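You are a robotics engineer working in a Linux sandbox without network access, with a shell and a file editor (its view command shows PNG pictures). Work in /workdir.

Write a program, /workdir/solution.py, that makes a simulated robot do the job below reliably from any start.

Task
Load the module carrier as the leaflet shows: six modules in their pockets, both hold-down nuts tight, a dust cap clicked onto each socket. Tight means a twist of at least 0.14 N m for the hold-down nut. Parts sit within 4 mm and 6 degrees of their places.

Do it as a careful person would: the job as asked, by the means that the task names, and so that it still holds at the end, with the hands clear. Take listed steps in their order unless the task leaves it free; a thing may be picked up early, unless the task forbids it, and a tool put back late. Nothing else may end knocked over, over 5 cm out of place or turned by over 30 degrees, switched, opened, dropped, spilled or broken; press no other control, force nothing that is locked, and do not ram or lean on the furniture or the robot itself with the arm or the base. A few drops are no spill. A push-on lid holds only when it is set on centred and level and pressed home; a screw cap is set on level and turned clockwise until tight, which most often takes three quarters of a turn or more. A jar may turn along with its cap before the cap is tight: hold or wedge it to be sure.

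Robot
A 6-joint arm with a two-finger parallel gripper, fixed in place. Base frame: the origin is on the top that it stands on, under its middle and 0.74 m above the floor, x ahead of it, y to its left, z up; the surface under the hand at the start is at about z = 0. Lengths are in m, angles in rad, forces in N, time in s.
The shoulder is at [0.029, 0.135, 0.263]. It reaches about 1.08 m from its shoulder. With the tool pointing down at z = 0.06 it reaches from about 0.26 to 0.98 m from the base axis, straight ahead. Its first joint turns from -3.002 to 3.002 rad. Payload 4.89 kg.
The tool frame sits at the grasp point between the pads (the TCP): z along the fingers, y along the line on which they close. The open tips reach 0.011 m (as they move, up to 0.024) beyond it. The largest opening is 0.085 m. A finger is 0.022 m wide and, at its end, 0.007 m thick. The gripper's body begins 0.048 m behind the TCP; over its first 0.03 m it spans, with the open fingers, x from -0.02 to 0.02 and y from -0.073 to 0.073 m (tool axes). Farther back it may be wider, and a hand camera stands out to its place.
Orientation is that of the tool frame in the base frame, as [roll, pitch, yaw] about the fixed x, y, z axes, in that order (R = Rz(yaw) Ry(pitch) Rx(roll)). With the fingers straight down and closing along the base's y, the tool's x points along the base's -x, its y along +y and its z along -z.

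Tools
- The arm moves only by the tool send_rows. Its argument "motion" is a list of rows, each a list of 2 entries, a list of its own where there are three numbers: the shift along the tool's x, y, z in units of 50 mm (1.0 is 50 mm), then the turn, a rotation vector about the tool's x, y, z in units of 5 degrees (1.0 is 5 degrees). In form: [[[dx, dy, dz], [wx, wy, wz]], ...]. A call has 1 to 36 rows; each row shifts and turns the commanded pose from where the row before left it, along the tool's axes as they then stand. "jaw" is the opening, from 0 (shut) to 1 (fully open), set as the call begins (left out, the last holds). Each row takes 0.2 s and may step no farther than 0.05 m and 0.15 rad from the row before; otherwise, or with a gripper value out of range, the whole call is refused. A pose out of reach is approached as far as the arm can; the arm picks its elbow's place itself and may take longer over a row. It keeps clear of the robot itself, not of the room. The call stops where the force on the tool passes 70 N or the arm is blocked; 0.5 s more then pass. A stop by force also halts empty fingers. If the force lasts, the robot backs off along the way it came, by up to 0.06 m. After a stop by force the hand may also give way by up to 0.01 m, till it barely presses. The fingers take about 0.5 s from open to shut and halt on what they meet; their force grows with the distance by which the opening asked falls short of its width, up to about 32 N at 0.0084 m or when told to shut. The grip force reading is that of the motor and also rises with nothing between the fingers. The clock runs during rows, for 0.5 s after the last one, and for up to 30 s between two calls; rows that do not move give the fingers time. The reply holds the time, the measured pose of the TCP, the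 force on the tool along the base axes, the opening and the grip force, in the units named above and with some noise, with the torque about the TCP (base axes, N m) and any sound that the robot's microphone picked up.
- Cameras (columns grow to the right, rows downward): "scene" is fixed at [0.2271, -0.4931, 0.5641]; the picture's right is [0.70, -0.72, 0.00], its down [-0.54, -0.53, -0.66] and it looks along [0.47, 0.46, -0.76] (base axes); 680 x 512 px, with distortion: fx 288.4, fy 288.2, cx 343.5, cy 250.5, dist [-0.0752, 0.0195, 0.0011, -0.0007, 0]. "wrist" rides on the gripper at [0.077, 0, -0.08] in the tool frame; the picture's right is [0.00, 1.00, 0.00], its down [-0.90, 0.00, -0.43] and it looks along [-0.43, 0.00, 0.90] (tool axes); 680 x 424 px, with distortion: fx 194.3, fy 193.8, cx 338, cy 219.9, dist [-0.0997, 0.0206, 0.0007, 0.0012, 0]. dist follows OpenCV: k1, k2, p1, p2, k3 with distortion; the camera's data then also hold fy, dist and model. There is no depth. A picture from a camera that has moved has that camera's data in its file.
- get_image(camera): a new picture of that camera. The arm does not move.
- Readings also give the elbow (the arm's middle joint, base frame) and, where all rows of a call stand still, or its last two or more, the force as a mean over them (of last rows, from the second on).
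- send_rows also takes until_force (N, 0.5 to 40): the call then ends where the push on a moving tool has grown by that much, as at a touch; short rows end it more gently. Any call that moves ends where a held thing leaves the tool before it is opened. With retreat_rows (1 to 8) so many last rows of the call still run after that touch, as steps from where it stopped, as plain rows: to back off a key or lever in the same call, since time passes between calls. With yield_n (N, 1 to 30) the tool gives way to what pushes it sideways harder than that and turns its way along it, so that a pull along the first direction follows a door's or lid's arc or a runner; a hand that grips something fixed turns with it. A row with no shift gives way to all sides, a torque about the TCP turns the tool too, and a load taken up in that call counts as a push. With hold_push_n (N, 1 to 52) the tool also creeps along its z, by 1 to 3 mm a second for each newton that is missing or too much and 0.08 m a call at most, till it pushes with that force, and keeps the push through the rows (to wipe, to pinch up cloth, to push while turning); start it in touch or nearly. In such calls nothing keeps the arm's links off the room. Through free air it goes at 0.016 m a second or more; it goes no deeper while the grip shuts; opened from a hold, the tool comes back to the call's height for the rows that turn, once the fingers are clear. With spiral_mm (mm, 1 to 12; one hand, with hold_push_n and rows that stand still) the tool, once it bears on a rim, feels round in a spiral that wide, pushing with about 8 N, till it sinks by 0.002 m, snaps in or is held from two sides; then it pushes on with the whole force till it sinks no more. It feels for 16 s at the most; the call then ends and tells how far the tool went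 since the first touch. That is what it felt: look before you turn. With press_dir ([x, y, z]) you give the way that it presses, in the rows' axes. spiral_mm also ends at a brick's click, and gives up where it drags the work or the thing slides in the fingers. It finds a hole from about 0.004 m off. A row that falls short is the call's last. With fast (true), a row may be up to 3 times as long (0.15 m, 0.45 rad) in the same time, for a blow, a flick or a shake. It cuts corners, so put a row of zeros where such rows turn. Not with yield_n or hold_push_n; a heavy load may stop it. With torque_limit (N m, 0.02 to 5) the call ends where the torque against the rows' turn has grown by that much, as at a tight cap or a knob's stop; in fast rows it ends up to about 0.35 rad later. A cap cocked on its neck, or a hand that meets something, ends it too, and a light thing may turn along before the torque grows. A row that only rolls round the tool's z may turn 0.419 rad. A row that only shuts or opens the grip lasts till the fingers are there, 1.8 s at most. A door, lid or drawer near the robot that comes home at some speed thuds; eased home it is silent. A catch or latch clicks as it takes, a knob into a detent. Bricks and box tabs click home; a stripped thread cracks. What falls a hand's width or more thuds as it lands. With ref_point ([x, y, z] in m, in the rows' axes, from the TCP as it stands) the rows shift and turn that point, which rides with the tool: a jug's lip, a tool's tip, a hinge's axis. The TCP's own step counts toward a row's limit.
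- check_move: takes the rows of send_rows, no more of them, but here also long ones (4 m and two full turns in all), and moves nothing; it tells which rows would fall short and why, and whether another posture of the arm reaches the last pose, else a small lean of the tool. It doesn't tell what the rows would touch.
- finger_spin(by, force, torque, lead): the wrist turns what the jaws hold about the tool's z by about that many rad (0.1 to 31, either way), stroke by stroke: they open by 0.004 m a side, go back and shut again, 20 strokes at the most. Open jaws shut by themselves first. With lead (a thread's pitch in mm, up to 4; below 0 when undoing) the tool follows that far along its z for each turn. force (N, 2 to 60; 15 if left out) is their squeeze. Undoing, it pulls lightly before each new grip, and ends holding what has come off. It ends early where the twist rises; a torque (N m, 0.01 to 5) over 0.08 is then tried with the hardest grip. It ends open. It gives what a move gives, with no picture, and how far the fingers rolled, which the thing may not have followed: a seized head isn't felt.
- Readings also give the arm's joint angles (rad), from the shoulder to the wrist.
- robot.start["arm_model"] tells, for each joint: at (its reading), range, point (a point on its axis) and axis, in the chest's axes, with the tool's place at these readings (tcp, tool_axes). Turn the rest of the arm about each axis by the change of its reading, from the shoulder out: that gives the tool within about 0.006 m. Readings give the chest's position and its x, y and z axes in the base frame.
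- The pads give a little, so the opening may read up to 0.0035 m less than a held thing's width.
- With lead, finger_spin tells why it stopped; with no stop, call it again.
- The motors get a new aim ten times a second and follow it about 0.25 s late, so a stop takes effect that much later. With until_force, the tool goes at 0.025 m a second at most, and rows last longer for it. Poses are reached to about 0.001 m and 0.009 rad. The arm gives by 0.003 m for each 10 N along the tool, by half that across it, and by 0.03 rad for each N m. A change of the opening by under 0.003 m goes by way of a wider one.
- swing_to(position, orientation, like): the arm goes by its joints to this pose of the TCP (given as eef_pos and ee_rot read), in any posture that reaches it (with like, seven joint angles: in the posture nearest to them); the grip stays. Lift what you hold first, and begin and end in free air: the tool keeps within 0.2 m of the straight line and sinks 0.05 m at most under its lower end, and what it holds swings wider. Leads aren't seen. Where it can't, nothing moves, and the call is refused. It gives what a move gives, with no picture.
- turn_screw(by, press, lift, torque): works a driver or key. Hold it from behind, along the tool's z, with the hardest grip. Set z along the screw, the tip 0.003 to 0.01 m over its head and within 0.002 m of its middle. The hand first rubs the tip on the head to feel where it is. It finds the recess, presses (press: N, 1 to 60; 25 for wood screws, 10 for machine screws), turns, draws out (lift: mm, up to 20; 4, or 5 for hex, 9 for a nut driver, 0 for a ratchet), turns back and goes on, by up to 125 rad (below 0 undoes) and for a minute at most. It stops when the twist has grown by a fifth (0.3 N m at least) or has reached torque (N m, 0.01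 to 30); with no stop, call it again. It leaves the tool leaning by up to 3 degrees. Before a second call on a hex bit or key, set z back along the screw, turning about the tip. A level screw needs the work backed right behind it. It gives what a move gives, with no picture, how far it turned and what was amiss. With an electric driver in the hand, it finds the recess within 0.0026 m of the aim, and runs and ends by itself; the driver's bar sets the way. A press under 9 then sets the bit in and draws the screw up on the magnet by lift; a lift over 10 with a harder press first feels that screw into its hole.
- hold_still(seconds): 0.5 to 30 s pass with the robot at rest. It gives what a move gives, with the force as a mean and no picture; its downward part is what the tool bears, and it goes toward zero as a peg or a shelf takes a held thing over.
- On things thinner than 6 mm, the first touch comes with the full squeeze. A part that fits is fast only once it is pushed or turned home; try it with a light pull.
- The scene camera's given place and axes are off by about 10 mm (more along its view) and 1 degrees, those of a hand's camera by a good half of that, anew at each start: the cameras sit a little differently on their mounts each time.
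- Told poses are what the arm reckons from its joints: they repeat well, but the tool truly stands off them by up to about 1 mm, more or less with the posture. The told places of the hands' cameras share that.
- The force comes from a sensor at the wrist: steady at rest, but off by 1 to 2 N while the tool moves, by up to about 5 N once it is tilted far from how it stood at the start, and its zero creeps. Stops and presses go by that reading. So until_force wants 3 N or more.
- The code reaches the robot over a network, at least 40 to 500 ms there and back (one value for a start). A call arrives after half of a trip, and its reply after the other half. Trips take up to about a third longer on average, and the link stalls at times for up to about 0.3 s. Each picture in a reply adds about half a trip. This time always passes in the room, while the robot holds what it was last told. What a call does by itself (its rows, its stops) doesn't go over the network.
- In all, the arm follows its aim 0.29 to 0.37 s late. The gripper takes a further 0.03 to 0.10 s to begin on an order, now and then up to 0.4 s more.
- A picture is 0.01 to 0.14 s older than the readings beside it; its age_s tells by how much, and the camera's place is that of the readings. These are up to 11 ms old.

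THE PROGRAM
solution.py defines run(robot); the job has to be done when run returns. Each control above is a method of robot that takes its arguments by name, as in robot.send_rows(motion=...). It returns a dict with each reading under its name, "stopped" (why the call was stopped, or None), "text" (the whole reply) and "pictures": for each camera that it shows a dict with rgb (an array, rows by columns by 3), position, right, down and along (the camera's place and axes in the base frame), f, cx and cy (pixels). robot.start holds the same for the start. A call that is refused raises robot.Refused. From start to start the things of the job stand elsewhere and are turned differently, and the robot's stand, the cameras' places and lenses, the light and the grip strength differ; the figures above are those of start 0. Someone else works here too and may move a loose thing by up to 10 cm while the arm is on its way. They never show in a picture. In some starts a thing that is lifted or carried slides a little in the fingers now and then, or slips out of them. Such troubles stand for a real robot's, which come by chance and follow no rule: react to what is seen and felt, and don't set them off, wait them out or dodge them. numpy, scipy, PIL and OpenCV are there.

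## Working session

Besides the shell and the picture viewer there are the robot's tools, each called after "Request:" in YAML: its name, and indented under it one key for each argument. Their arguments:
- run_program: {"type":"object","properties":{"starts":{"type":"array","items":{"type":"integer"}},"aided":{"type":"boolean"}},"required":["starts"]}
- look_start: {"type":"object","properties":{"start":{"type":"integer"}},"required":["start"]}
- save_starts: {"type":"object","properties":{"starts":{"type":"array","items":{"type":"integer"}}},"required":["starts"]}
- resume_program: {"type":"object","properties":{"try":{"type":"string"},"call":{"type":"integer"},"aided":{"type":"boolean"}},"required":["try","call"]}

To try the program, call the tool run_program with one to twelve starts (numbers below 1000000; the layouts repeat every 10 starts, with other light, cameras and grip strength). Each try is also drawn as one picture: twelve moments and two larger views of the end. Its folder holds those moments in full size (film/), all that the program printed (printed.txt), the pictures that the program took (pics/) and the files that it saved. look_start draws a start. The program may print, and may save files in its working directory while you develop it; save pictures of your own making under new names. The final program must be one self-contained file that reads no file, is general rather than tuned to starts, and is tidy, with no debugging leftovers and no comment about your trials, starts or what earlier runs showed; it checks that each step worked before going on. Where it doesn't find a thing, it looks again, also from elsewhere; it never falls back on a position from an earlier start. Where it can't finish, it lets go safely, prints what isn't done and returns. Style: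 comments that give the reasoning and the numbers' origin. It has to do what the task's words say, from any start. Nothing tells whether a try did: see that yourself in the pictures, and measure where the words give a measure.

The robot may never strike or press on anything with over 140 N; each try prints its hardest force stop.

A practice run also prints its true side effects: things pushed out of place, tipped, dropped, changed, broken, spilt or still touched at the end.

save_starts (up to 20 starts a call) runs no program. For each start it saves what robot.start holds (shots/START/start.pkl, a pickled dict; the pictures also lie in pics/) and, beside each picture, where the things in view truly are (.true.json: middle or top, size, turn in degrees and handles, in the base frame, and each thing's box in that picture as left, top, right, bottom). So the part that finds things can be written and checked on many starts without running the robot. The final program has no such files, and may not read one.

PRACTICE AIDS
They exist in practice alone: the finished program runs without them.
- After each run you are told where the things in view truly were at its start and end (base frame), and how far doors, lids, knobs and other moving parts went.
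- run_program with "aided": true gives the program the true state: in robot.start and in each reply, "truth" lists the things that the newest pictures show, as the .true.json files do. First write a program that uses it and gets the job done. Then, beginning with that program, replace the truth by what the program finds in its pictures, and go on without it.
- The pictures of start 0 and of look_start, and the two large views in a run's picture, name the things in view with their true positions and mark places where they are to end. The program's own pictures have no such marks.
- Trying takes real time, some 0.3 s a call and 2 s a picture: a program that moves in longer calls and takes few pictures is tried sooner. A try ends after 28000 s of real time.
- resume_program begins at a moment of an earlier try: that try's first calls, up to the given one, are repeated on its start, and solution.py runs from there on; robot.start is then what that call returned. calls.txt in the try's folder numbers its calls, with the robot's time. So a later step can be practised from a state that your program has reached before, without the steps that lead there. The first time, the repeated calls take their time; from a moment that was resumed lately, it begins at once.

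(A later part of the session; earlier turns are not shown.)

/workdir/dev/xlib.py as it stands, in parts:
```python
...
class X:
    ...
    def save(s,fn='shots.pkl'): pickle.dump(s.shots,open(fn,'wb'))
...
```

```bash
cd /workdir && sed -n 93,200p runs/032_start84/log.txt | cut -c1-230; ls runs/032_start84/pics | head -70 | tail -30
```

```text
136  323 p44 step ======== module 6 fastened False [1.9s]
138  326 p45 track_carrier (0.4691 0.0253 -0.0004 y-48.0 t0.4) 0.98 
138  326 p45 seated module 1 True [ 0.4 -0.3 -0.5 -0.  -0.   0.1] 0.95 err [-0.2 -1.7 -1.5] yaw 0.1 truetilt 0 
138  326 p45 seated module 2 True [ 0.8  0.2 -0.9 -0.  -0.  -0.1] 0.95 err [-0.6 -1.2 -1.6] yaw -0.1 truetilt 0 
138  326 p45 seated module 3 True [ 0.3 -0.7 -0.9 -0.   0.  -0.2] 0.89 err [-0.7 -2.  -1.3] yaw -0.1 truetilt 0 
138  326 p45 seated module 4 True [-0.4  0.8  0.1 -0.  -0.  -0.9] 0.92 err [-1.8 -1.8  0.4] yaw -0.9 truetilt 0 
138  326 p45 seated module 5 True [-0.1  1.1  0.1 -0.  -0.   0. ] 0.93 err [-1.2 -1.3  0.1] yaw 0.0 truetilt 0 
138  326 p45 seated module 6 True [-0.6  0.1  0.1 -0.   0.  -0.4] 0.98 err [-1.  -1.5 -0.2] yaw -0.4 truetilt 0 
138  326 p45 review  
138  326 p45 plan put nut (0.4074 -0.3731 0.0000 y0.0 t0.0) w27 lean0 h-60  err [-3.6 -5.1  0.3] yaw 0.0 truetilt 0 
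140  332 p46 notice ccccccnn 
140  332 p46 plan put nut (0.4090 -0.3681 0.0000 y0.0 t0.0) w27 lean0 h-60  err [-2.  -0.1  0.3] yaw 0.0 truetilt 0 
145  343 p47 take held-nominal [ 0.4  0.3 -0.2  0.  -0.1 -0. ] 0.73 op 0.0262 
147  350 p48 check_hold ['0.73', '0.96'] held-nominal [ 0.4  0.3 -0.2  0.  -0.1 -0. ] err [-0.8 -1.5  0.8] yaw 0.0 truetilt 0 
147  350 p48 track_carrier (0.4692 0.0249 0.0001 y-48.0 t0.3) 0.99 
149  353 p49 check_hold ['0.99', '0.96'] held-nominal [ 0.4  0.3 -0.2  0.  -0.1 -0. ] err [-0.5 -1.6  0.9] yaw -0.0 truetilt 0 
149  353 p49 track_carrier (0.4694 0.0250 0.0000 y-48.0 t0.3) 1.00 
151  357 p49    stop stopped in row 5: the force on the tool changed by as much a  [1.7, 0.8, 0.1]
151  357 p49 lower short 0.8 xy [ 0.1 -0.2  0.8  0.  -0.1 -0.1] 
154  361 p50 track_carrier (0.4686 0.0250 -0.0001 y-47.8 t0.3) 0.99 
154  361 p50 seated nut 1 True [-0.   0.   0.5 -0.  -0.   0. ] 0.99 err [-0.9 -1.6  0.1] yaw 0.0 truetilt 0 
156  368 p51 track_carrier (0.4690 0.0254 -0.0002 y-47.8 t0.3) 0.99 
161  389 p51     stroke 35 [0.4348, 0.0641, 0.0603] [4.5, -0.1, -0.2] 0.02 j 2.323 0.0269 None 
166  410 p51     stroke 35 [0.4354, 0.0645, 0.0598] [2.2, 4.8, 1.7] 0.01 j 2.323 0.0252 None 
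171  432 p51     stroke 35 [0.435, 0.0645, 0.0591] [6.7, 4.1, 1.0] 0.02 j 2.327 0.0269 None 
176  453 p51     stroke 35 [0.4344, 0.0642, 0.0575] [4.8, 2.8, -0.4] 0.01 j 2.328 0.0262 None 
181  475 p51     stroke 35 [0.4347, 0.0644, 0.0585] [2.7, 3.8, 1.2] 0.02 j 2.332 0.0252 None 
186  496 p51     stroke 35 [0.4334, 0.0639, 0.0563] [-3.1, 0.6, -0.5] 0.01 j 2.328 0.0269 None 
191  517 p51     stroke 35 [0.4334, 0.0638, 0.0566] [-6.0, 1.4, 0.7] 0.0 j 2.33 0.0259 None 
196  539 p51     stroke 35 [0.4339, 0.064, 0.0545] [-7.1, 0.9, 0.1] 0.02 j 2.32 0.0259 None 
201  553 p51     stroke 35 [0.435, 0.0655, 0.0528] [2.9, -1.9, -6.8] 0.0 j -2.061 0.0252 stopped in row 2: the force on the tool  
202  555 p51 !! tighten nut 1 did not turn: stopped in row 2: the force on the tool passed its limit at 70 N (the readings are from after the stop); the commanded pose is now the measured one
205  561 p51 recover  
207  563 p52 track_carrier (0.4683 0.0353 -0.0002 y-45.0 t0.3) 0.89 
207  563 p52 seated module 1 True [-2.1  1.1 -1.1 -0.  -0.  -0.2] 0.92 err [ 0.2 -1.2 -1.9] yaw -0.3 truetilt 0 
207  563 p52 seated module 2 False [-3.   3.9  1.1  0.  -0.   2.7] 0.38 err [  1.2  -0.5 -11.4] yaw 0.7 truetilt 18 
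207  563 p52 seated module 3 False [ 1.4  5.8  0.6  0.  -0.   2.1] 0.31 err [  4.5  -1.1 -12.8] yaw 1.1 truetilt 18 
207  563 p52 seated module 4 True [-0.1  0.9  0.4 -0.  -0.   0.9] 0.98 err [-1.6 -1.4  0.7] yaw -0.2 truetilt 0 
207  563 p52 seated module 5 True [-1.   0.1  0.  -0.   0.   0.5] 0.92 err [-1.3 -2.6  0.1] yaw -0.5 truetilt 0 
207  563 p52 seated module 6 True [ 0.9 -1.1 -0.1 -0.   0.   0. ] 0.91 err [-0.6 -2.6 -0.2] yaw -0.0 truetilt 0 
207  563 p52 review tested(0.513 0.086 0.033 y-43.0 t18) tested(0.587 0.012 0.034 y-44.0 t18) 
208  563 p53 track_carrier (0.4683 0.0353 -0.0002 y-45.0 t0.3) 0.91 
208  563 p53 seated module 2 False [-0.5  2.3  0.2  0.  -0.  -1.1] 0.26 err [  1.8  -3.4 -12.3] yaw -3.1 truetilt 18 
210  569 p54 track_carrier (0.4684 0.0358 0.0003 y-44.9 t0.3) 0.85 
210  569 p54 seated module 2 False [-1.1  2.6  1.2  0.  -0.   1. ] 0.37 err [  1.7  -2.2 -10.9] yaw -0.9 truetilt 18 
210  569 p54 !! step module 2 does not show in its place
214  575 p55 notice ccccccmn FALLEN (0.5904 0.0074 0.0190 y-44.1 t19.1)err [-0.2 -1.2 -0.8] yaw -0.1 truetilt 18 [3.2s]
214  575 p55 find_dropped tested(0.513 0.086 0.033 y-43.0 t18) tested(0.587 0.012 0.034 y-44.0 t18) [3.3s]
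214  575 p55 recover tested(0.513 0.086 0.033 y-43.0 t18) tested(0.587 0.012 0.034 y-44.0 t18) [3.3s]
217  581 p57 track_carrier (0.4683 0.0355 -0.0001 y-45.0 t0.3) 0.90 
217  581 p57 seated nut 1 True [-0.  -0.  -5.8  0.  -0.   0. ] 1.00 err [-1.1 -1.9 -0.7] yaw -0.0 truetilt 0 
219  585 p58 track_carrier (0.4685 0.0354 0.0002 y-45.0 t0.4) 0.93 
224  606 p58     stroke 35 [0.4322, 0.073, 0.0566] [1.8, 4.5, -0.3] -0.03 j -2.105 0.0269 None 
229  627 p58     stroke 35 [0.4324, 0.0724, 0.0573] [0.7, 4.7, -0.6] -0.02 j -2.119 0.0252 None 
234  648 p58     stroke 35 [0.4318, 0.0727, 0.0575] [-1.4, 4.5, 0.0] -0.04 j -2.108 0.0269 None 
239  669 p58     stroke 35 [0.432, 0.0718, 0.0581] [-1.1, 4.8, 0.9] -0.04 j -2.107 0.0259 None 
244  690 p58     stroke 35 [0.432, 0.0718, 0.0591] [-3.7, 4.5, -1.0] -0.05 j -2.101 0.0259 None 
249  712 p58     stroke 35 [0.4319, 0.0705, 0.0596] [-1.7, -1.2, -0.8] -0.04 j -2.105 0.0269 None 
254  733 p58     stroke 35 [0.4317, 0.07, 0.0607] [-5.1, -5.7, 3.0] -0.03 j -2.107 0.0248 None 
259  754 p58     stroke 35 [0.4332, 0.0712, 0.061] [4.4, -4.4, -0.8] -0.03 j -2.103 0.0269 None 
264  776 p58     stroke 35 [0.432, 0.0736, 0.061] [0.9, 3.9, -1.0] -0.01 j -2.115 0.0259 None 
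269  797 p58     stroke 35 [0.4319, 0.0739, 0.061] [-1.1, 8.1, 0.4] -0.01 j -2.114 0.0259 None 
274  818 p58     stroke 35 [0.4318, 0.0727, 0.061] [-4.2, 11.1, -1.1] -0.02 j -2.11 0.0269 None 
279  840 p58     stroke 35 [0.4326, 0.0704, 0.0609] [-2.5, 3.0, -0.2] -0.03 j -2.108 0.0248 None 
284  861 p58     stroke 35 [0.4324, 0.0719, 0.0612] [0.3, 0.0, -1.1] -0.01 j -2.103 0.0269 None 
305  887 p67    stop stopped in row 2: the force on the tool changed by as much a  [-0.7, 0.9, -1.2]
305  887 p67 !! take_off nut 1 does not come off
310  894 p68 notice ccccccn [2.4s]
310  894 p68 recover tested(0.514 0.084 0.029 y-43.0 t11) [2.5s]
313  900 p70 track_carrier (0.4681 0.0346 0.0002 y-44.7 t0.3) 0.94 
313  900 p70 seated nut 1 True [-0.  -0.1  5.8  0.   0.  -0. ] 1.00 err [-0.5 -2.1  0.4] yaw -0.0 truetilt 0 
315  906 p71 track_carrier (0.4680 0.0346 -0.0002 y-44.7 t0.4) 0.95 
320  921 p71     stroke 35 [0.4309, 0.0707, 0.0606] [-0.2, 0.3, -0.4] 0.01 j 2.211 0.0269 stopped in row 3: the torque grew by the 
324  928 p71     stroke 35 [0.4309, 0.0707, 0.0605] [-0.4, 0.7, -1.1] 0.01 j 2.15 0.0269 stopped in row 3: the torque grew by the 
345  954 p80    stop stopped in row 2: the force on the tool changed by as much a  [-0.6, 1.3, -1.4]
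345  954 p80 !! take_off nut 1 does not come off
350  961 p81 notice ccccccmn FALLEN (0.5147 0.0796 0.0142 y-43.5 t12.0)err [-0.5 -2.1 -0.1] yaw -0.5 truetilt 11 [4.5s]
350  961 p81 find_dropped tested(0.513 0.084 0.029 y-43.0 t11) [4.6s]
350  961 p81 recover tested(0.513 0.084 0.029 y-43.0 t11) [4.6s]
353  969 p83 track_carrier (0.4674 0.0346 0.0001 y-44.5 t0.3) 0.91 
353  969 p83 seated nut 1 True [-0.   0.1 -0.5 -0.   0.  -0. ] 1.00 err [-0.2 -2.  -0.2] yaw -0.0 truetilt 0 
355  976 p84 track_carrier (0.4674 0.0345 -0.0001 y-44.6 t0.4) 0.96 
360  997 p84     stroke 35 [0.4307, 0.0718, 0.0602] [-1.7, 4.8, 0.0] -0.03 j -2.126 0.0269 None 
365 1019 p84     stroke 35 [0.4306, 0.0718, 0.0606] [-2.3, 8.2, -0.3] -0.02 j -2.124 0.0252 None 
370 1040 p84     stroke 35 [0.4307, 0.0717, 0.0605] [-3.9, 11.3, -1.7] -0.02 j -2.124 0.0269 None 
375 1062 p84     stroke 35 [0.4311, 0.0704, 0.061] [-2.7, 6.5, 0.0] -0.01 j -2.121 0.0252 None 
380 1083 p84     stroke 35 [0.4308, 0.0715, 0.0606] [-3.0, 7.9, -0.7] -0.02 j -2.115 0.0269 None 
385 1104 p84     stroke 35 [0.4311, 0.0709, 0.0612] [-3.0, 4.0, 2.4] -0.03 j -2.115 0.0262 None 
390 1126 p84     stroke 35 [0.431, 0.0716, 0.0601] [-1.3, 4.4, -0.4] -0.01 j -2.119 0.0259 None 
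395 1148 p84     stroke 35 [0.4307, 0.0712, 0.0608] [0.7, 4.4, -1.6] -0.02 j -2.126 0.0269 None 
400 1169 p84     stroke 35 [0.431, 0.0714, 0.0605] [0.3, 0.6, -1.6] -0.02 j -2.114 0.0252 None 
405 1190 p84     stroke 35 [0.4311, 0.0712, 0.0604] [0.5, 0.5, -1.3] -0.02 j -2.122 0.0269 None 
410 1211 p84     stroke 35 [0.431, 0.0709, 0.0605] [1.9, 3.3, -1.1] -0.02 j -2.126 0.0259 None 
415 1231 p84     stroke 35 [0.431, 0.0713, 0.0613] [-0.1, 1.2, 2.0] -0.03 j -2.121 0.0262 None 
420 1252 p84     stroke 35 [0.431, 0.0711, 0.0608] [0.6, 0.6, -1.7] -0.02 j -2.122 0.0269 None 
441 1278 p93    stop stopped in row 3: the force on the tool changed by as much a  [-0.4, 0.8, -1.6]
441 1278 p93 !! take_off nut 1 does not come off
446 1285 p94 notice ccccccmn FALLEN (0.5127 0.0779 0.0069 y-44.4 t2.1)err [-1.4 -2.6  0.9] yaw -0.4 truetilt 0 [2.1s]
446 1285 p94 recover  [2.2s]
449 1290 p96 track_carrier (0.4668 0.0341 -0.0001 y-44.3 t0.3) 0.99 
449 1290 p96 seated nut 1 True [-0.  -0.1  0.4  0.  -0.   0. ] 1.00 err [-1.1 -1.7  0.1] yaw -0.0 truetilt 0 
451 1297 p97 track_carrier (0.4670 0.0344 0.0001 y-44.3 t0.4) 0.99 
456 1312 p97     stroke 35 [0.4306, 0.0702, 0.0612] [-0.6, 0.0, -1.5] 0.02 j 1.747 0.0255 stopped in row 6: the torque grew by the 
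460 1320 p97     stroke 35 [0.4302, 0.0702, 0.0611] [-0.2, -0.5, -1.9] 0.03 j 1.749 0.0255 stopped in row 6: the torque grew by the 
481 1347 p106    stop stopped in row 2: the force on the tool changed by as much a  [-1.2, 1.5, -1.5]
481 1347 p106 !! take_off nut 1 does not come off
486 1355 p107 notice ccccccmn FALLEN (0.5124 0.0796 0.0057 y-44.1 t0.4)err [-0.7 -1.4 -0.3] yaw -0.1 truetilt 0 [2.7s]
486 1355 p107 recover  [2.8s]
057_wrist.json
057_wrist.png
060_wrist.json
060_wrist.png
065_wrist.json
065_wrist.png
068_wrist.json
068_wrist.png
071_wrist.json
071_wrist.png
077_wrist.json
077_wrist.png
079_wrist.json
079_wrist.png
084_wrist.json
084_wrist.png
087_wrist.json
087_wrist.png
090_wrist.json
090_wrist.png
095_wrist.json
095_wrist.png
099_wrist.json
099_wrist.png
104_wrist.json
104_wrist.png
109_wrist.json
109_wrist.png
111_wrist.json
111_wrist.png
```

```bash
cd /workdir && cat src/p2_models.py src/p7_plan.py
```

```text
# ------------------------------------------------------------------ models

# Mixes of red, green and blue in which the different edges stand out.
GREY = np.array([1, 1, 1]) / 3
RED = np.array([1.0, 0, 0])
REDNESS = np.array([1, -0.5, -0.5])
YELLOWNESS = np.array([0.5, 0.5, -1])
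GREENNESS = np.array([-1.0, 1, 0])


def rectangle(x, y, width, height):
    w, h = width / 2, height / 2
    return [(x - w, y - h), (x + w, y - h), (x + w, y + h), (x - w, y + h)]


def along_outline(corners, z, pitch):
    """Points along an anticlockwise outline and their outward normals."""
    points, normals = [], []
    for a, b in zip(np.array(corners, float), np.roll(corners, -1, 0)):
        length = np.linalg.norm(b - a)
        trim = min(0.1 * length + 1, 5)  # blur rounds the corners
        count = max(2, round(length / pitch))
        for s in np.linspace(trim, length - trim, count):
            points.append([*(a + (b - a) * s / length), z])
            normals.append([b[1] - a[1], a[0] - b[0], 0])
    return np.array(points) * MM, unit(np.array(normals))


def along_circle(x, y, radius, z, count):
    angle = np.arange(count) * 2 * np.pi / count
    normals = np.c_[np.cos(angle), np.sin(angle), 0 * angle]
    return (normals * radius + (x, y, z)) * MM, normals


def mark(ring, mix, wall=0):
    """An edge on a level face, with more of mix inside the ring than outside.

    With wall = 1 it counts only where the wall under it faces the camera,
    with -1 only where that wall is turned away.
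    """
    points, out = ring
    n = len(points)
    return dict(point=points, face=np.tile(EZ, (n, 1)), side=out,
                mix=np.tile(mix, (n, 1)), wall=np.full(n, wall), mark=np.ones(n, bool))


def rim(ring, face=EZ, wall=0):
    """An edge of the body, between the given face and the ring's wall."""
    edges = mark(ring, GREY, wall)
    return dict(edges, face=np.tile(face, (len(ring[0]), 1)), mark=~edges["mark"])


def box_rims(lo, hi, pitch):
    """The edges of a box, counted only where they are its outline."""
    corners = [(lo[0], lo[1]), (hi[0], lo[1]), (hi[0], hi[1]), (lo[0], hi[1])]
    rims = [rim(along_outline(corners, hi[2], pitch), EZ, -1),
            rim(along_outline(corners, lo[2], pitch), -EZ, -1)]
    heights = np.linspace(lo[2], hi[2], 6)[1:-1]
    for (x, y), (face, side) in zip(corners, [(-EX, -EY), (EX, -EY), (EX, EY), (-EX, EY)]):
        points = np.array([(x, y, z) for z in heights]) * MM
        rims.append(rim((points, np.tile(side, (4, 1))), face, -1))
    return rims


class Model:
    """A thing's solids and edge samples. colour sets it off from the table;
    a fit counts in full only if enough of the samples are in view."""

    def __init__(self, name, solids, edges, colour, enough=30):
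        self.name, self.solids, self.colour, self.enough = name, solids, colour, enough
        for key in edges[0]:
            setattr(self, key, np.concatenate([group[key] for group in edges]))
        self.hull = self.point[~self.mark]
        self.radius = np.hypot(self.hull[:, 0], self.hull[:, 1]).max()

    def lowest(self, pose):
        return apply(pose, self.hull)[:, 2].min()


def pattern(step, half_width, half_height, patches, hue=2, pose=np.eye(4)):
    """Rough looks for searching: grid points (m), their colours, and the mixes
    that are compared: shade and two hues, weighted by hue.

    Each patch is (x, y, width, height, z, rgb); later ones cover earlier ones.
    """
    points, colours = [], []
    for x in np.arange(-half_width, half_width + 1, step):
        for y in np.arange(-half_height, half_height + 1, step):
            over = [p for p in patches if abs(x - p[0]) <= p[2] / 2 and abs(y - p[1]) <= p[3] / 2]
            if over:
                points.append((x, y, over[-1][4]))
                colours.append(np.ones(3) * over[-1][5])
    mixes = np.array([GREY, hue * GREENNESS, hue * YELLOWNESS], np.float32).T
    return apply(pose, np.array(points) * MM), np.array(colours), mixes


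# The carrier is the same after a half turn. Its pockets leave a module 2.3 mm
# of play all round; the sockets point outward, as the leaflet shows.
CARRIER_TOP, POCKET_FLOOR, STUD_TOP = 22 * MM, 6 * MM, 39 * MM
POCKETS = [turn(EZ * half) @ shift(x * MM, 64 * MM, POCKET_FLOOR)
           for half in (0, np.pi) for x in (-103, 0, 103)]
STUDS = [shift(x * MM, 0, CARRIER_TOP) for x in (-51.5, 51.5)]
POCKET_OUTLINE = [(-45.3, -58.3), (45.3, -58.3), (45.3, 20.3),
                  (13.2, 20.3), (13.2, 58.3), (-45.3, 58.3)]
CARRIER = Model(
    "carrier",
    [Solid((-162, -136, 0), (162, 136, 22)),
     cylinder(3, 22, 39, -51.5), cylinder(3, 22, 39, 51.5)],
    [rim(along_outline(rectangle(0, 0, 324, 272), 22, 9)),
     rim(along_outline(rectangle(0, 0, 324, 272), 0, 12), -EZ)]
    + [mark(along_outline(apply(pocket, np.c_[POCKET_OUTLINE, np.zeros(6)] * MM)[:, :2] / MM,
                          22, 16), -GREY, -1) for pocket in POCKETS],
    -GREY)


def carrier_looks(modules=0):
    """Dark on the pale table, with paler patches where modules lie."""
    return pattern(25, 175, 150, [(0, 0, 360, 310, 10, 1.0), (0, 0, 324, 272, 22, 0.35)]
                   + [(*apply(pocket, (0, -0.02, 0))[:2] / MM, 85, 73, 22, 0.7)
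                      for pocket in POCKETS[:modules]])


# A module: an L-shaped board with a coil, a green dot, two chips, a label and
# the tall socket with its pale rim. The components reach up to 16 mm.
SOCKET = shift(-16 * MM, 43.4 * MM, 30 * MM)  # the middle of the socket's top
BOARD_OUTLINE = [(-42.7, -55.7), (42.7, -55.7), (42.7, 17.5),
                 (10.3, 17.5), (10.3, 55.7), (-42.7, 55.7)]
# On the table its green sets it off; in a pocket it is brighter than the gap round it.
MODULE, SEATED = (Model(
    "module",
    [Solid((-42.7, -55.7, 0), (42.7, 17.5, 11)), Solid((-42.7, 17, 0), (10.3, 55.7, 11)),
     Solid((-39, 35.4, 11), (7, 51.4, 30))],
    [rim(along_outline(BOARD_OUTLINE, 11, 8)), rim(along_outline(BOARD_OUTLINE, 0, 16), -EZ),
     mark(along_circle(-25.8, -26.4, 7.3, 15.6, 18), RED),
     mark(along_circle(25.9, 1.6, 4.7, 16.3, 14), GREENNESS),
     mark(along_outline(rectangle(-12, 11.5, 22.2, 16.2), 14.5, 4), -GREY, -1),
     mark(along_outline(rectangle(-16, 43.4, 41.6, 11.7), 30.2, 3), -GREY),
     mark(along_outline(rectangle(-16, 43.4, 46.3, 16.3), 30.2, 3), GREY, 1)],
    colour, enough=70) for colour in (YELLOWNESS, GREY))
BOARD_GREEN = (0.81, 0.85, 0.73)
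MODULE_LOOKS = pattern(4, 48, 60, [
    (30, 42, 40, 40, 13, 0.93), (0, -19, 86, 74, 13, BOARD_GREEN),
    (-16, 30, 54, 26, 13, BOARD_GREEN), (-26, -26, 18, 18, 13, (0.45, 0.38, 0.3)),
    (-26, -26, 11, 11, 13, (0.62, 0.4, 0.25)), (26, 2, 10, 10, 13, (0.72, 0.95, 0.79)),
    (-12, 11.5, 22, 16, 13, 0.42), (0.5, -22, 8, 8, 13, 0.42), (28, -36, 16, 20, 13, 0.92),
    (-16, 43, 46, 16, 24, 0.32)], hue=5.5)  # glints change its shades, but hardly its hues

# A cap: a box with a rib on top. Clicked home, it overlaps the socket by 8 mm.
CAP_BODY, CAP_RIB = ((-25.6, -10.5, 0.6), (25.6, 10.5, 10.7)), ((-13.8, -2.3, 10.7), (13.8, 2.3, 20.4))
CAP_SEAT = SOCKET @ shift(0, 0, -8 * MM)
CAP = Model("cap", [Solid(*CAP_BODY), Solid(*CAP_RIB)],
            box_rims(*CAP_BODY, 1.6) + box_rims(*CAP_RIB, 1.6), REDNESS)

# A nut: a wide flange and a knurled hub with an M6 hole.
LEAD = 1 * MM / (2 * np.pi)  # its travel for each rad
NUT_START = 6.5 * MM  # it drops onto its stud to this far above where it is tight
NUT = Model(
    "nut", [cylinder(23.8, 0.4, 4.2), cylinder(13.5, 4.2, 22.3)],
    [rim(along_circle(0, 0, 23.8, 4.2, 48), wall=-1), rim(along_circle(0, 0, 23.8, 0.4, 48), -EZ),
     rim(along_circle(0, 0, 13.5, 22.3, 32)), mark(along_circle(0, 0, 3.2, 22.3, 12), -RED)],
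    YELLOWNESS)

# Turns about its x axis in which a small part can come to rest: on a face, or on two edges.
RESTS = {CAP: (0, 90, 130, 180), NUT: (0, 120, 180)}

# The leaflet: an A3 sheet that leans back by 27 degrees on a prop; its frame
# is in the middle of its lower edge. The patches are its title and drawings.
SHEET = turn(EX * 63 * DEG)
LEAFLET_SOLIDS = [Solid((-210, 0, -6), (210, 60, 0), pose=SHEET),
                  Solid((-210, 60, -6), (210, 297, 0), pose=SHEET),
                  Solid((-210, 55, 0), (210, 195, 110)), Solid((-210, 110, 0), (210, 170, 210))]
LEAFLET_LOOKS = pattern(14, 203, 140, [
    (x, y - 148, w, h, 0, shade) for x, y, w, h, shade in [
        (0, 148, 420, 297, 1.0), (-69, 283, 242, 18, 0.6), (-148, 191, 76, 50, 0.25),
        (-48, 190, 76, 50, 0.55), (52, 188, 76, 50, 0.5), (151, 186, 76, 50, 0.6),
        (-152, 53, 76, 50, 0.6), (-27, 72, 112, 74, 0.3), (125, 63, 122, 104, 0.3)]],
    pose=SHEET @ shift(0, 148 * MM, 0))
WALL = Solid((-2000, 210, 0), (2000, 700, 1500))  # the room ends behind the leaflet's prop

# The robot's own stand: plate, the column under it, the arm's foot on it, and
# the pole at its corner.
POLE = cylinder(28, 100, 1200, -85, -175)
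STAND = [Solid((-120, -220, 70), (150, 132, 100)), cylinder(100, 0, 70, 15, 0),
         cylinder(74, 100, 200, 60, 0), cylinder(45, 100, 120, -85, -175), POLE]

# The hand camera's nominal pose in the tool frame, as the task tells it.
MOUNT = frame(np.array([(0, 1, 0), (-0.9026, 0, -0.4305), (-0.4305, 0, 0.9026)]).T,
              (0.0769, 0, -0.0801))


def tip_reach(opening):
    """How far the tips stand beyond the TCP: they swing on 57 mm links,
    from 11 mm when fully open to 24 mm when shut."""
    return np.sqrt(0.057 ** 2 - (opening / 2 - 0.0062) ** 2) - 0.0327


def hand_solids(opening):
    """Pads, finger backs, links and palm in the tool frame: what hides things."""
    w, tip = opening / 2 / MM, tip_reach(opening) / MM
    solids = [Solid((-30, -75, -140), (22, 75, -48))]
    for s in (1, -1):
        solids += [Solid((-11, s * w, tip - 38), (11, s * (w + 7.5), tip - 1)),
                   Solid((-8, s * (w + 7), tip - 38), (8, s * (w + 15), tip - 7)),
                   Solid((-20, s * (w + 2), -50), (17, s * (w + 35), tip - 39))]
    return solids


# ------------------------------------------------ choosing a part and a grip

CARRY_HEIGHT = 0.066  # just clear of the loaded carrier, so that a slip is a short fall

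# What to do next with a part that the hand grips at the pose tool. "put": into its
# place, turned by goal; "park", "drag" and "tip": let go with the hand at goal.
Plan = collections.namedtuple("Plan", "action part grip tool goal")


def awkward(spots):
    """How far spots (x, y) are from the middle of the arm's reach."""
    return np.abs(np.linalg.norm(spots - SHOULDER[:2], axis=-1) - 0.58)


class Planner:
    def __init__(self, arm, scene):
        self.arm, self.scene = arm, scene
        self.tried = collections.Counter()  # how often each grip was used for the present place

    def clear(self, poses, grip, low):
        """Whether the open hand fits at the poses; the first is the one that it works at."""
        balls = hand_balls(grip.opening)
        return fits(poses, balls, self.scene.tall, low + [TABLE]) and self.arm.reaches(poses[0], balls)

    def can_take(self, part, grip, tool, but=None):
        poses = [tool @ shift(0, 0, -back) for back in (0, 0.015, 0.04, 0.07)]
        own = placed(part.model.solids, part.pose, -2 if part.fallen else 0)
        return self.clear(poses, grip, self.scene.low(part.pose, but or part) + own)

    def can_put(self, tool, grip, bottom, but=None):
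        poses = [shift(0, 0, rise) @ tool for rise in (0, 0.015, CARRY_HEIGHT - bottom)]
        return self.clear(poses + [tool @ APPROACH], grip, self.scene.low(tool, but))

    def room_to_roll(self, tool, grip, way):
        """How far, up to half a stroke, the hand can roll one way (1 or -1) about its own axis."""
        angles = way * np.linspace(0.2, STROKE / 2, 11)
        free = itertools.takewhile(lambda angle: self.clear([tool @ turn(EZ * angle)], grip, []), angles)
        return [0, *free][-1]

    def bias(self, grip, pose):
        """A grip that did not get the step done gives way to others, and the one
        that the hand already stands over is kept unless another is clearly better."""
        return 2 * self.tried[grip] - 1.5 * self.arm.near(pose @ grip.tool @ APPROACH, 0.02, 0.2)

    def endings(self, place):
        """(cost, grip, turn) for the ways to put a part in its place, best first.
        The camera sees most when it stands over the carrier."""
        seat, found = place.pose(self.scene.carrier), []
        for grip in GRIPS[place.model]:
            if abs(grip.lean) < UPRIGHT:
                tools = [(seat @ same @ grip.tool, same) for same in SAME[place.model]]
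                options = [(grip.cost + 20 * apart(tool @ MOUNT, self.scene.carrier)
                            + 0.1 * abs(stance(tool)[5]), grip, same) for tool, same in tools]
                found += sorted(options, key=lambda option: option[0])[:4]
        return sorted(found, key=lambda option: option[0])

    def free_poses(self, part):
        """Level poses at clear spots of the table within easy reach, the nearest first."""
        scene = self.scene
        outline = cv2.convexHull(np.float32(scene.table))
        spots = grid(scene.carrier[:2, 3], 0.6, 0.02)
        spots = spots[awkward(spots) < 0.24]
        for solid in scene.low(but=part) + scene.tall + STAND:
            spots = spots[solid.distance(np.c_[spots, np.full(len(spots), 0.01)]) > part.model.radius + 0.02]
        spots = [spot for spot in spots if cv2.pointPolygonTest(outline, tuple(spot), True) > -0.01]
        spots.sort(key=lambda spot: np.linalg.norm(spot - part.middle[:2]))
        picked = []
        for spot in spots:
            if len(picked) < 10 and all(np.linalg.norm(spot - other) > 0.05 for other in picked):
                picked.append(spot)
        return [flat(*spot, yaw_of(part.pose) + k * 30 * DEG)
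                for spot in picked for k in (0, 1, -1, 2, -2, 3, -3, 4, -4, 5, -5, 6)]

    def parking(self, part, grip, next_grips):
        """A pose on the table at which the part can go from this grip to one of the next."""
        for goal in self.free_poses(part):
            if self.can_put(goal @ grip.tool, grip, 0, part) and any(
                    self.can_take(Part(part.model, goal), other, goal @ other.tool, part)
                    for other in next_grips):
                return goal
        return None

    def proper(self, parts, place):
        """A part goes straight to its place if one grip suits both ends, and
        else by way of the table."""
        seat = place.pose(self.scene.carrier)
        endings = self.endings(place)

        @functools.cache
        def can_end(k):
            _, grip, same = endings[k]
            itself = parts[0] if len(parts) == 1 else None  # a fallen part may lie in its own place
            return self.can_put(seat @ same @ grip.tool, grip, seat[2, 3], itself)

        can_take = functools.cache(lambda part, grip: self.can_take(part, grip, part.pose @ grip.tool))
        options = []
        for part in parts:
            costs = {grip: apart(part.pose, seat) + self.bias(grip, part.pose) for grip in GRIPS[part.model]}
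            options += [(costs[grip] + cost, part, grip, k) for k, (cost, grip, _) in enumerate(endings)]
            options += [(costs[grip] + endings[0][0] + 8 + grip.cost, part, grip, None) for grip in costs]
        for part, grip, k in cheapest(options):
            if k is not None:
                if can_end(k) and can_take(part, grip):
                    return Plan("put", part, grip, part.pose @ grip.tool, endings[k][2])
            elif can_take(part, grip):
                good = itertools.islice(filter(can_end, range(len(endings))), 4)
                goal = self.parking(part, grip, [endings[k][1] for k in good])
                if goal is not None:
                    return Plan("park", part, grip, part.pose @ grip.tool, goal @ grip.tool)
        return None

    def dragging(self, part):
        """Slide a part over the table toward the middle of the arm's reach."""
        scene = self.scene
        others = scene.low(part.pose, part)
        points = apply(part.pose, part.model.hull)

        def room(step):
            return min(solid.distance(points + step).min() for solid in others + scene.tall + STAND)

        steps = [flat(0, 0, k * 15 * DEG)[:3, 0] * length for length in (0.07, 0.035) for k in range(24)]
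        steps = [step for step in steps
                 if awkward(part.middle[:2] + step[:2]) < awkward(part.middle[:2]) - 0.015
                 and min(room(step * share) for share in (0.25, 0.5, 0.75, 1)) > min(room(0), 2 * MM) - MM]
        steps.sort(key=lambda step: awkward(part.middle[:2] + step[:2]))
        options = [(grip.cost + self.bias(grip, part.pose), grip) for grip in DRAGS[part.model]]
        for grip, in cheapest(options):
            tool = part.pose @ grip.tool
            if steps and self.can_take(part, grip, tool):
                for step in steps:
                    goal = shift(*step) @ tool
                    if self.clear([goal, shift(*step / 2) @ tool, goal @ APPROACH], grip, others):
                        return Plan("drag", part, grip, tool, goal)
        return None

    def tipping(self, part):
        """Take a fallen cap or nut to a free spot, and tip it toward upright by up
        to a quarter turn, as much as the hand can; it then drops onto its base."""
        model, tilt = part.model, tilt_of(part.pose)
        # Among the components the fingers can come down only to the carrier's top.
        floor = max(model.lowest(part.pose), CARRIER_TOP if self.scene.on_carrier(part) else 0)
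        base = flat(*part.middle[:2], yaw_of(part.pose), floor)
        # Where there is no room for a grip that can tip it, it is first just moved.
        choices = [(0, grip) for grip in GRIPS[model] + DRAGS[model]]
        if tilt > 45 * DEG:
            width = 2 * model.solids[0].half[0] / MM + 4
            choices += itertools.product((90, 75, 60), grips((0, 0), 1.5, [(90, width, 0), (-90, width, 0)]))
        options = []
        for tip, grip in choices:
            hand = turn(-EX * tip * DEG) @ grip.tool
            balls = hand_balls(grip.opening, apply(inv(base @ grip.tool) @ part.pose, model.hull))
            lowest = (apply(hand, balls[:, :3])[:, 2] - balls[:, 3]).min()
            hand = shift(0, 0, 4 * MM - lowest) @ hand
            if hand[2, 2] < -0.45:
                # The lower the hand lets go, the less the part tumbles.
                cost = hand[2, 3] / (4 * MM) - tip / 3 + grip.cost / 2 + self.bias(grip, base)
                options.append((cost, grip, hand))
        spots = self.free_poses(part)
        for grip, hand in cheapest(options):
            if self.can_take(part, grip, base @ grip.tool):
                for spot in spots:
                    if self.can_put(spot @ hand, grip, 0.02, part):
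                        return Plan("tip", part, grip, base @ grip.tool, spot @ hand)
        return None

    def plan(self, place):
        """The next thing to do for a place. Fallen parts go first: they may be in the way."""
        parts = [part for part in self.scene.loose if part.model is place.model]
        if not parts:
            raise Trouble(f"no {place.model.name} was found")
        fallen = [part for part in parts if part.fallen]
        lying = [part for part in parts if not part.fallen]
        attempts = itertools.chain(
            (self.proper([part], place) if part.model is MODULE else self.tipping(part) for part in fallen),
            (self.proper(group, place) for group in [lying]), map(self.dragging, lying))
        for plan in attempts:
            if plan:
                return plan
        raise Trouble(f"no {place.model.name} can be gripped")
```

```bash
cd /workdir && grep -l "passed its limit\|70 N" runs/*/log.txt; for f in $(grep -l "passed its limit\|70 N" runs/*/log.txt); do echo "== $f"; grep -n -B4 -A1 "passed its limit\|70 N" $f | cut -c1-330 | head -24; done; tail -30 runs/032_start84/printed.txt | cut -c1-300 | tail -8; sed -n 196,206p runs/032_start84/calls.txt | cut -c1-250
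```

```text
runs/011_start24/log.txt
runs/019_start55/log.txt
runs/019_start56/log.txt
runs/020_start66/log.txt
runs/030_start66/log.txt
runs/032_start84/log.txt
== runs/011_start24/log.txt
163-199  407 p73 plan drag module (0.4250 0.3404 0.0000 y-151.6 t0.0) w73 lean0 h-180 goal (0.3931 0.4147 0.0171 y-151.6 t180.0) err [ 3.  -1.6 -0. ] yaw 8.4 truetilt 0 
164-202  420 p74 notice ccccccmnn 
165-202  420 p74 plan drag module (0.4220 0.3456 0.0000 y-151.3 t0.0) w73 lean0 h-180 goal (0.4250 0.4104 0.0171 y-151.3 t180.0) err [-0.   3.6  0. ] yaw 8.7 truetilt 0 
166-204  426 p74    stop stopped in row 11: the force on the tool changed by as much   [0.4, -0.4, 1.3]
167:206  428 p74    stop stopped in row 1: the force on the tool passed its limit at   [0.5, -0.6, 0.5]
168-211  440 p75 notice ccccccmnn [2.1s]
== runs/019_start55/log.txt
198-245  798 p75 plan tip cap (0.3732 -0.4853 0.0270 y-133.2 t24.2) w56 lean8 h60 goal (0.3724 -0.6395 0.0316 y106.8 t172.0) err [-2.1 -0.1  3.7] yaw 3.8 truetilt 11 
199-249  809 p75    stop stopped in row 4: the held thing left the tool; the commande  [16.0, 9.1, 28.7]
200-249  809 p75    miss [-3.4  5.2 22.2 -0.4 -0.4 -0.2] goal (0.3720 -0.4877 0.0957 y107.0 t172.2) [-1.24, 0.56, 0.1, 0.14, 1.56, 0.04] rows 4 clock: 809.0 | eef_pos: [0.3772, -0.4865, 0.0733] | ee_rot: [3.13, -0.129, 1.871] | ft_force: [16.0, 9.1, 28.7] | wrist_torque: [0.34, 0.16, -0.17] | opening: 0.0249 | finger_force: 28.2
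201-249  809 p75 !! rearrange a move ended early (stopped in row 4: the held thing left the tool; the commanded pose is now the measured one)
202:250  810 p75    stop stopped in row 2: the force on the tool passed its limit at   [-0.3, -1.2, 2.6]
203-254  815 p76 notice cccccm FALLEN (0.2778 -0.5189 0.0202 y92.9 t11.2)err [ 3.6  6.3 13.9] yaw -3.1 truetilt 0 FALLEN (0.3714 -0.4857 0.0176 y56.3 t0.1)err [ 1.4 -2.7 -4.7] yaw -0.7 truetilt 3 [3.9s]
== runs/019_start56/log.txt
348-448 1454 p123 step ======== cap 4 fastened True [2.8s]
349-448 1454 p123 plan put cap (0.3256 0.0724 0.0000 y81.2 t0.0) w52 lean8 h-90  err [ 0.6  0.4 -0.3] yaw -0.8 truetilt 0 
350-450 1460 p124 notice cc [1.5s]
351-450 1460 p124 plan put cap (0.3260 0.0722 0.0000 y80.9 t0.0) w52 lean8 h-90  err [ 1.   0.2 -0.3] yaw -1.1 truetilt 0 
352:453 1469 p124    stop stopped in row 1: the force on the tool passed its limit at   [1.3, 0.2, -0.6]
353-453 1469 p124 !! take the fingers missed the cap
== runs/020_start66/log.txt
153-195  549 p60 seated nut 2 True [-0.1  0.1  2.1 -0.  -0.   0. ] 0.95  
154-197  556 p61 track_carrier (0.6730 0.2142 0.0000 y-136.5 t0.0) 0.95 
155-200  626 p61     finger_spin eef_pos: [0.639, 0.1823, 0.0556] | ft_force: [0.5, 0.6, 0.1] | mean force: [0.38, 0.51, 0.31] | wrist_torque: [-0.09, 0.07, -0.03] | opening: 0.0408 | finger_force: 0.0 | fingers rolled: 19.024 | strokes: 7
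156-201  690 p61     finger_spin eef_pos: [0.6384, 0.1823, 0.0521] | ft_force: [-0.3, 0.8, 0.5] | mean force: [-0.39, 1.11, 0.38] | wrist_torque: [-0.1, -0.07, -0.02] | opening: 0.0403 | finger_force: 0.1 | fingers rolled: 15.708 | strokes: 6
157:202  720 p61     finger_spin eef_pos: [0.6404, 0.1838, 0.0544] | ft_force: [-6.1, -0.4, 2.4] | mean force: [-0.55, 1.56, 2.33] | wrist_torque: [-0.01, -0.15, -0.02] | opening: 0.0248 | finger_force: 36.9 | stops so far: 1, the hardest at 70 N | stopped: the force on the tool passed its limit at 70 N (the readings are from af
158-204  722 p62 !! track_carrier the carrier does not show
--
160-206  725 p62 recover  
161-207  725 p63 track_carrier (0.6656 0.2102 0.0004 y-136.3 t0.0) 0.85 
162-207  725 p63 seated nut 2 True [ 0.1 -0.  -7.5  0.   0.  -0. ] 0.97  
163-209  727 p64 track_carrier (0.6652 0.2104 0.0000 y-136.2 t0.0) 0.89 
164:212  745 p64     finger_spin eef_pos: [0.6282, 0.1748, 0.0542] | ft_force: [-0.5, 0.7, 0.0] | mean force: [-0.67, 0.91, 0.17] | wrist_torque: [-0.07, -0.12, -0.01] | opening: 0.04 | finger_force: 0.1 | stops so far: 1, the hardest at 70 N | fingers rolled: 0.192 | strokes: 2 | stopped: the twist at the wrist rose to the torq
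165-214  747 p65 track_carrier (0.6653 0.2106 0.0001 y-136.3 t0.0) 0.87 
== runs/030_start66/log.txt
60-125 1072 p18     stroke 35 [0.6377, 0.1829, 0.0558] [-1.8, 3.3, 1.8] -0.03 j -2.335 0.0253 None 
61-130 1091 p18     stroke 35 [0.638, 0.1823, 0.0571] [-2.1, 1.2, 3.5] -0.05 j -2.335 0.0269 None 
62-135 1110 p18     stroke 35 [0.6379, 0.1826, 0.0576] [-2.3, 2.8, 0.8] -0.05 j -2.339 0.0264 None 
63-140 1125 p18     stroke 35 [0.6405, 0.1833, 0.0543] [-1.3, -0.6, -13.9] 0.01 j 0.459 0.0248 stopped in row 15: the force on the tool 
64:141 1127 p18 !! take_off nut 2 did not turn: stopped in row 15: the force on the tool passed its limit at 70 N (the readings are from after the stop); the commanded pose is now the measured one
65-146 1133 p19 notice ccccccmn FALLEN (0.6386 0.0850 0.0214 y-133.6 t18.9) [3.4s]
--
357-783 3033 p94 notice ccc 
358-783 3033 p94 plan put cap (0.4582 0.2751 0.0000 y-138.2 t0.0) w52 lean0 h90   
359-788 3042 p95 take held-nominal [ 0.1 -0.5 -0.1  0.3 -0.1 -0.1] 1.00 op 0.0515 
360-789 3045 p95    stop stopped in row 12: the held thing left the tool; the command  [-0.5, 0.3, 2.0]
361:789 3045 p95    miss [-58.6 -12.9  -0.1  -0.3  -0.3 114. ] goal (0.5176 0.1975 0.0885 y-42.5 t179.7) [0.14, 0.48, 0.09, -0.0, 1.57, -2.26] rows 26 clock: 3045.0 | eef_pos: [0.4831, 0.2466, 0.0883] | ee_rot: [3.14, 0.0, -2.731] | ft_force: [-0.5, 0.3, 2.0] | wrist_torque: [0.05, -0.12, -0.1] | opening: 0.0419 | finger_force: 
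362-789 3045 p95 !! travel a move ended early (stopped in row 12: the held thing left the tool; the commanded pose is now the measured one)
== runs/032_start84/log.txt
120-186  496 p51     stroke 35 [0.4334, 0.0639, 0.0563] [-3.1, 0.6, -0.5] 0.01 j 2.328 0.0269 None 
121-191  517 p51     stroke 35 [0.4334, 0.0638, 0.0566] [-6.0, 1.4, 0.7] 0.0 j 2.33 0.0259 None 
122-196  539 p51     stroke 35 [0.4339, 0.064, 0.0545] [-7.1, 0.9, 0.1] 0.02 j 2.32 0.0259 None 
123-201  553 p51     stroke 35 [0.435, 0.0655, 0.0528] [2.9, -1.9, -6.8] 0.0 j -2.061 0.0252 stopped in row 2: the force on the tool  
124:202  555 p51 !! tighten nut 1 did not turn: stopped in row 2: the force on the tool passed its limit at 70 N (the readings are from after the stop); the commanded pose is now the measured one
125-205  561 p51 recover  
module 2: nut 1 does not come off
TIGHT nut 1 [110.0, 110.0, 107.0, 105.0, 102.0, 100.0, 97.0, 95.0, 92.0] [0.01, -0.01, -0.01, -0.02, 0.0, 0.03, 0.03]
module 2: nut 1 does not come off
TIGHT nut 1 [91.0, 91.0, 88.0, 85.0, 83.0, 80.0, 78.0, 75.0, 73.0] [0.01, 0.01, 0.01, 0.02, 0.01, 0.02, 0.03]
module 2: nut 1 does not come off
TIGHT nut 1 [116.0, 116.0, 114.0, 112.0, 109.0, 107.0, 104.0, 101.0, 98.0] [0.01, 0.0, 0.0, 0.0, -0.01, 0.03, 0.03]
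module 2: nut 1 does not come off
Stopped, as module 2 was given up. Not done: module 2, module 3, nut 1, nut 2, cap 1, cap 2, cap 3, cap 4, cap 5, cap 6.
196 538.6 s send_rows
197 540.6 s send_rows
198 549.0 s send_rows
199 550.3 s send_rows
200 551.9 s send_rows
201 553.2 s send_rows
202 555.1 s send_rows
203 556.8 s send_rows
204 558.3 s send_rows
205 560.8 s send_rows
206 563.0 s send_rows
```

```bash
cd /workdir && ls runs/032_start84/pics | grep png | sed -n 45,60p; python3 - <<'E'
from PIL import Image
import glob
fs=sorted(glob.glob('runs/032_start84/pics/*_wrist.png'))
sel=[f for f in fs if 150<=int(f.split('/')[-1][:3])<=217]
print(sel)
ims=[Image.open(f) for f in sel[1:7]]
W=Image.new('RGB',(680*2,424*3))
for i,im in enumerate(ims): W.paste(im,((i%2)*680,(i//2)*424))
W.save('/tmp/m.png')
E
```

```text
159_wrist.png
164_wrist.png
166_wrist.png
169_wrist.png
173_wrist.png
177_wrist.png
179_wrist.png
184_wrist.png
186_wrist.png
245_wrist.png
246_wrist.png
248_wrist.png
252_wrist.png
254_wrist.png
255_wrist.png
257_wrist.png
['runs/032_start84/pics/152_wrist.png', 'runs/032_start84/pics/157_wrist.png', 'runs/032_start84/pics/159_wrist.png', 'runs/032_start84/pics/164_wrist.png', 'runs/032_start84/pics/166_wrist.png', 'runs/032_start84/pics/169_wrist.png', 'runs/032_start84/pics/173_wrist.png', 'runs/032_start84/pics/177_wrist.png', 'runs/032_start84/pics/179_wrist.png', 'runs/032_start84/pics/184_wrist.png', 'runs/032_start84/pics/186_wrist.png']
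```

```bash
cd /workdir && python3 - <<'E'
from PIL import Image
sel=['runs/032_start84/pics/%s_wrist.png'%k for k in (186,246,248,252)]
ims=[Image.open(f) for f in sel]
W=Image.new('RGB',(680*2,424*2))
for i,im in enumerate(ims): W.paste(im,((i%2)*680,(i//2)*424))
W.save('/tmp/m.png')
E
ls runs/032_start84/film; sed -n 40,66p runs/030_start66/log.txt | cut -c1-200
```

```text
00_0s.png
01_65s.png
02_134s.png
03_221s.png
04_350s.png
05_557s.png
06_873s.png
07_1075s.png
08_1330s.png
09_1649s.png
10_2032s.png
11_2450s.png
 54  830 p14     stroke 35 [0.7143, 0.252, 0.0569] [3.2, 2.6, 0.4] -0.05 j -2.244 0.0269 None 
 59  849 p14     stroke 35 [0.7138, 0.2523, 0.0593] [2.3, 4.3, 2.2] -0.04 j -2.243 0.0264 None 
 64  869 p14     stroke 35 [0.7143, 0.2519, 0.0582] [2.5, 4.1, 0.4] -0.03 j -2.244 0.0253 None 
 69  889 p14     stroke 35 [0.7131, 0.2527, 0.0595] [-2.5, 5.7, 0.8] -0.03 j -2.246 0.0269 None 
 74  909 p14     stroke 35 [0.7134, 0.2526, 0.0605] [-5.3, 4.1, 2.8] -0.06 j -2.238 0.0253 None 
 79  928 p14     stroke 35 [0.7137, 0.2525, 0.0611] [-6.4, 7.1, 3.0] -0.04 j -2.236 0.0269 None 
 84  947 p14     stroke 35 [0.7135, 0.2527, 0.0613] [-7.5, 5.8, 2.7] -0.03 j -2.232 0.0253 None 
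 89  967 p14     stroke 35 [0.7138, 0.252, 0.061] [-6.8, 6.2, 1.2] 0.0 j -2.244 0.0269 None 
 94  986 p14     stroke 35 [0.7145, 0.2517, 0.0617] [-5.5, 3.4, 1.9] -0.02 j -2.243 0.0259 None 
 99 1006 p14     stroke 35 [0.7138, 0.2523, 0.0613] [-1.6, 3.4, 0.7] 0.0 j -2.239 0.0259 None 
104 1025 p14     stroke 35 [0.714, 0.2515, 0.0619] [2.5, 1.7, 1.2] 0.0 j -2.244 0.0269 None 
111 1037 p14    stop stopped in row 8: the force on the tool changed by as much a  [-0.5, 0.8, 1.7]
113 1040 p14 set_down  
113 1040 p14 set_aside  
115 1042 p15 notice ccccccmn FALLEN (0.6387 0.0852 0.0212 y-123.3 t16.7) [2.9s]
115 1042 p15 find_dropped  [3.0s]
115 1042 p15 take_off  [3.7s]
118 1048 p17 track_carrier (0.6760 0.2167 0.0000 y-137.6 t0.0) 0.85 
118 1048 p17 seated nut 2 True [ 0.   0.  -0.2 -0.   0.   0. ] 0.97  
120 1052 p18 track_carrier (0.6764 0.2166 0.0000 y-137.7 t0.1) 0.84 
125 1072 p18     stroke 35 [0.6377, 0.1829, 0.0558] [-1.8, 3.3, 1.8] -0.03 j -2.335 0.0253 None 
130 1091 p18     stroke 35 [0.638, 0.1823, 0.0571] [-2.1, 1.2, 3.5] -0.05 j -2.335 0.0269 None 
135 1110 p18     stroke 35 [0.6379, 0.1826, 0.0576] [-2.3, 2.8, 0.8] -0.05 j -2.339 0.0264 None 
140 1125 p18     stroke 35 [0.6405, 0.1833, 0.0543] [-1.3, -0.6, -13.9] 0.01 j 0.459 0.0248 stopped in row 15: the force on the tool 
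141 1127 p18 !! take_off nut 2 did not turn: stopped in row 15: the force on the tool passed its limit at 70 N (the readings are from after the stop); the commanded pose is now the measured one
146 1133 p19 notice ccccccmn FALLEN (0.6386 0.0850 0.0214 y-133.6 t18.9) [3.4s]
146 1133 p19 recover  [3.5s]
```

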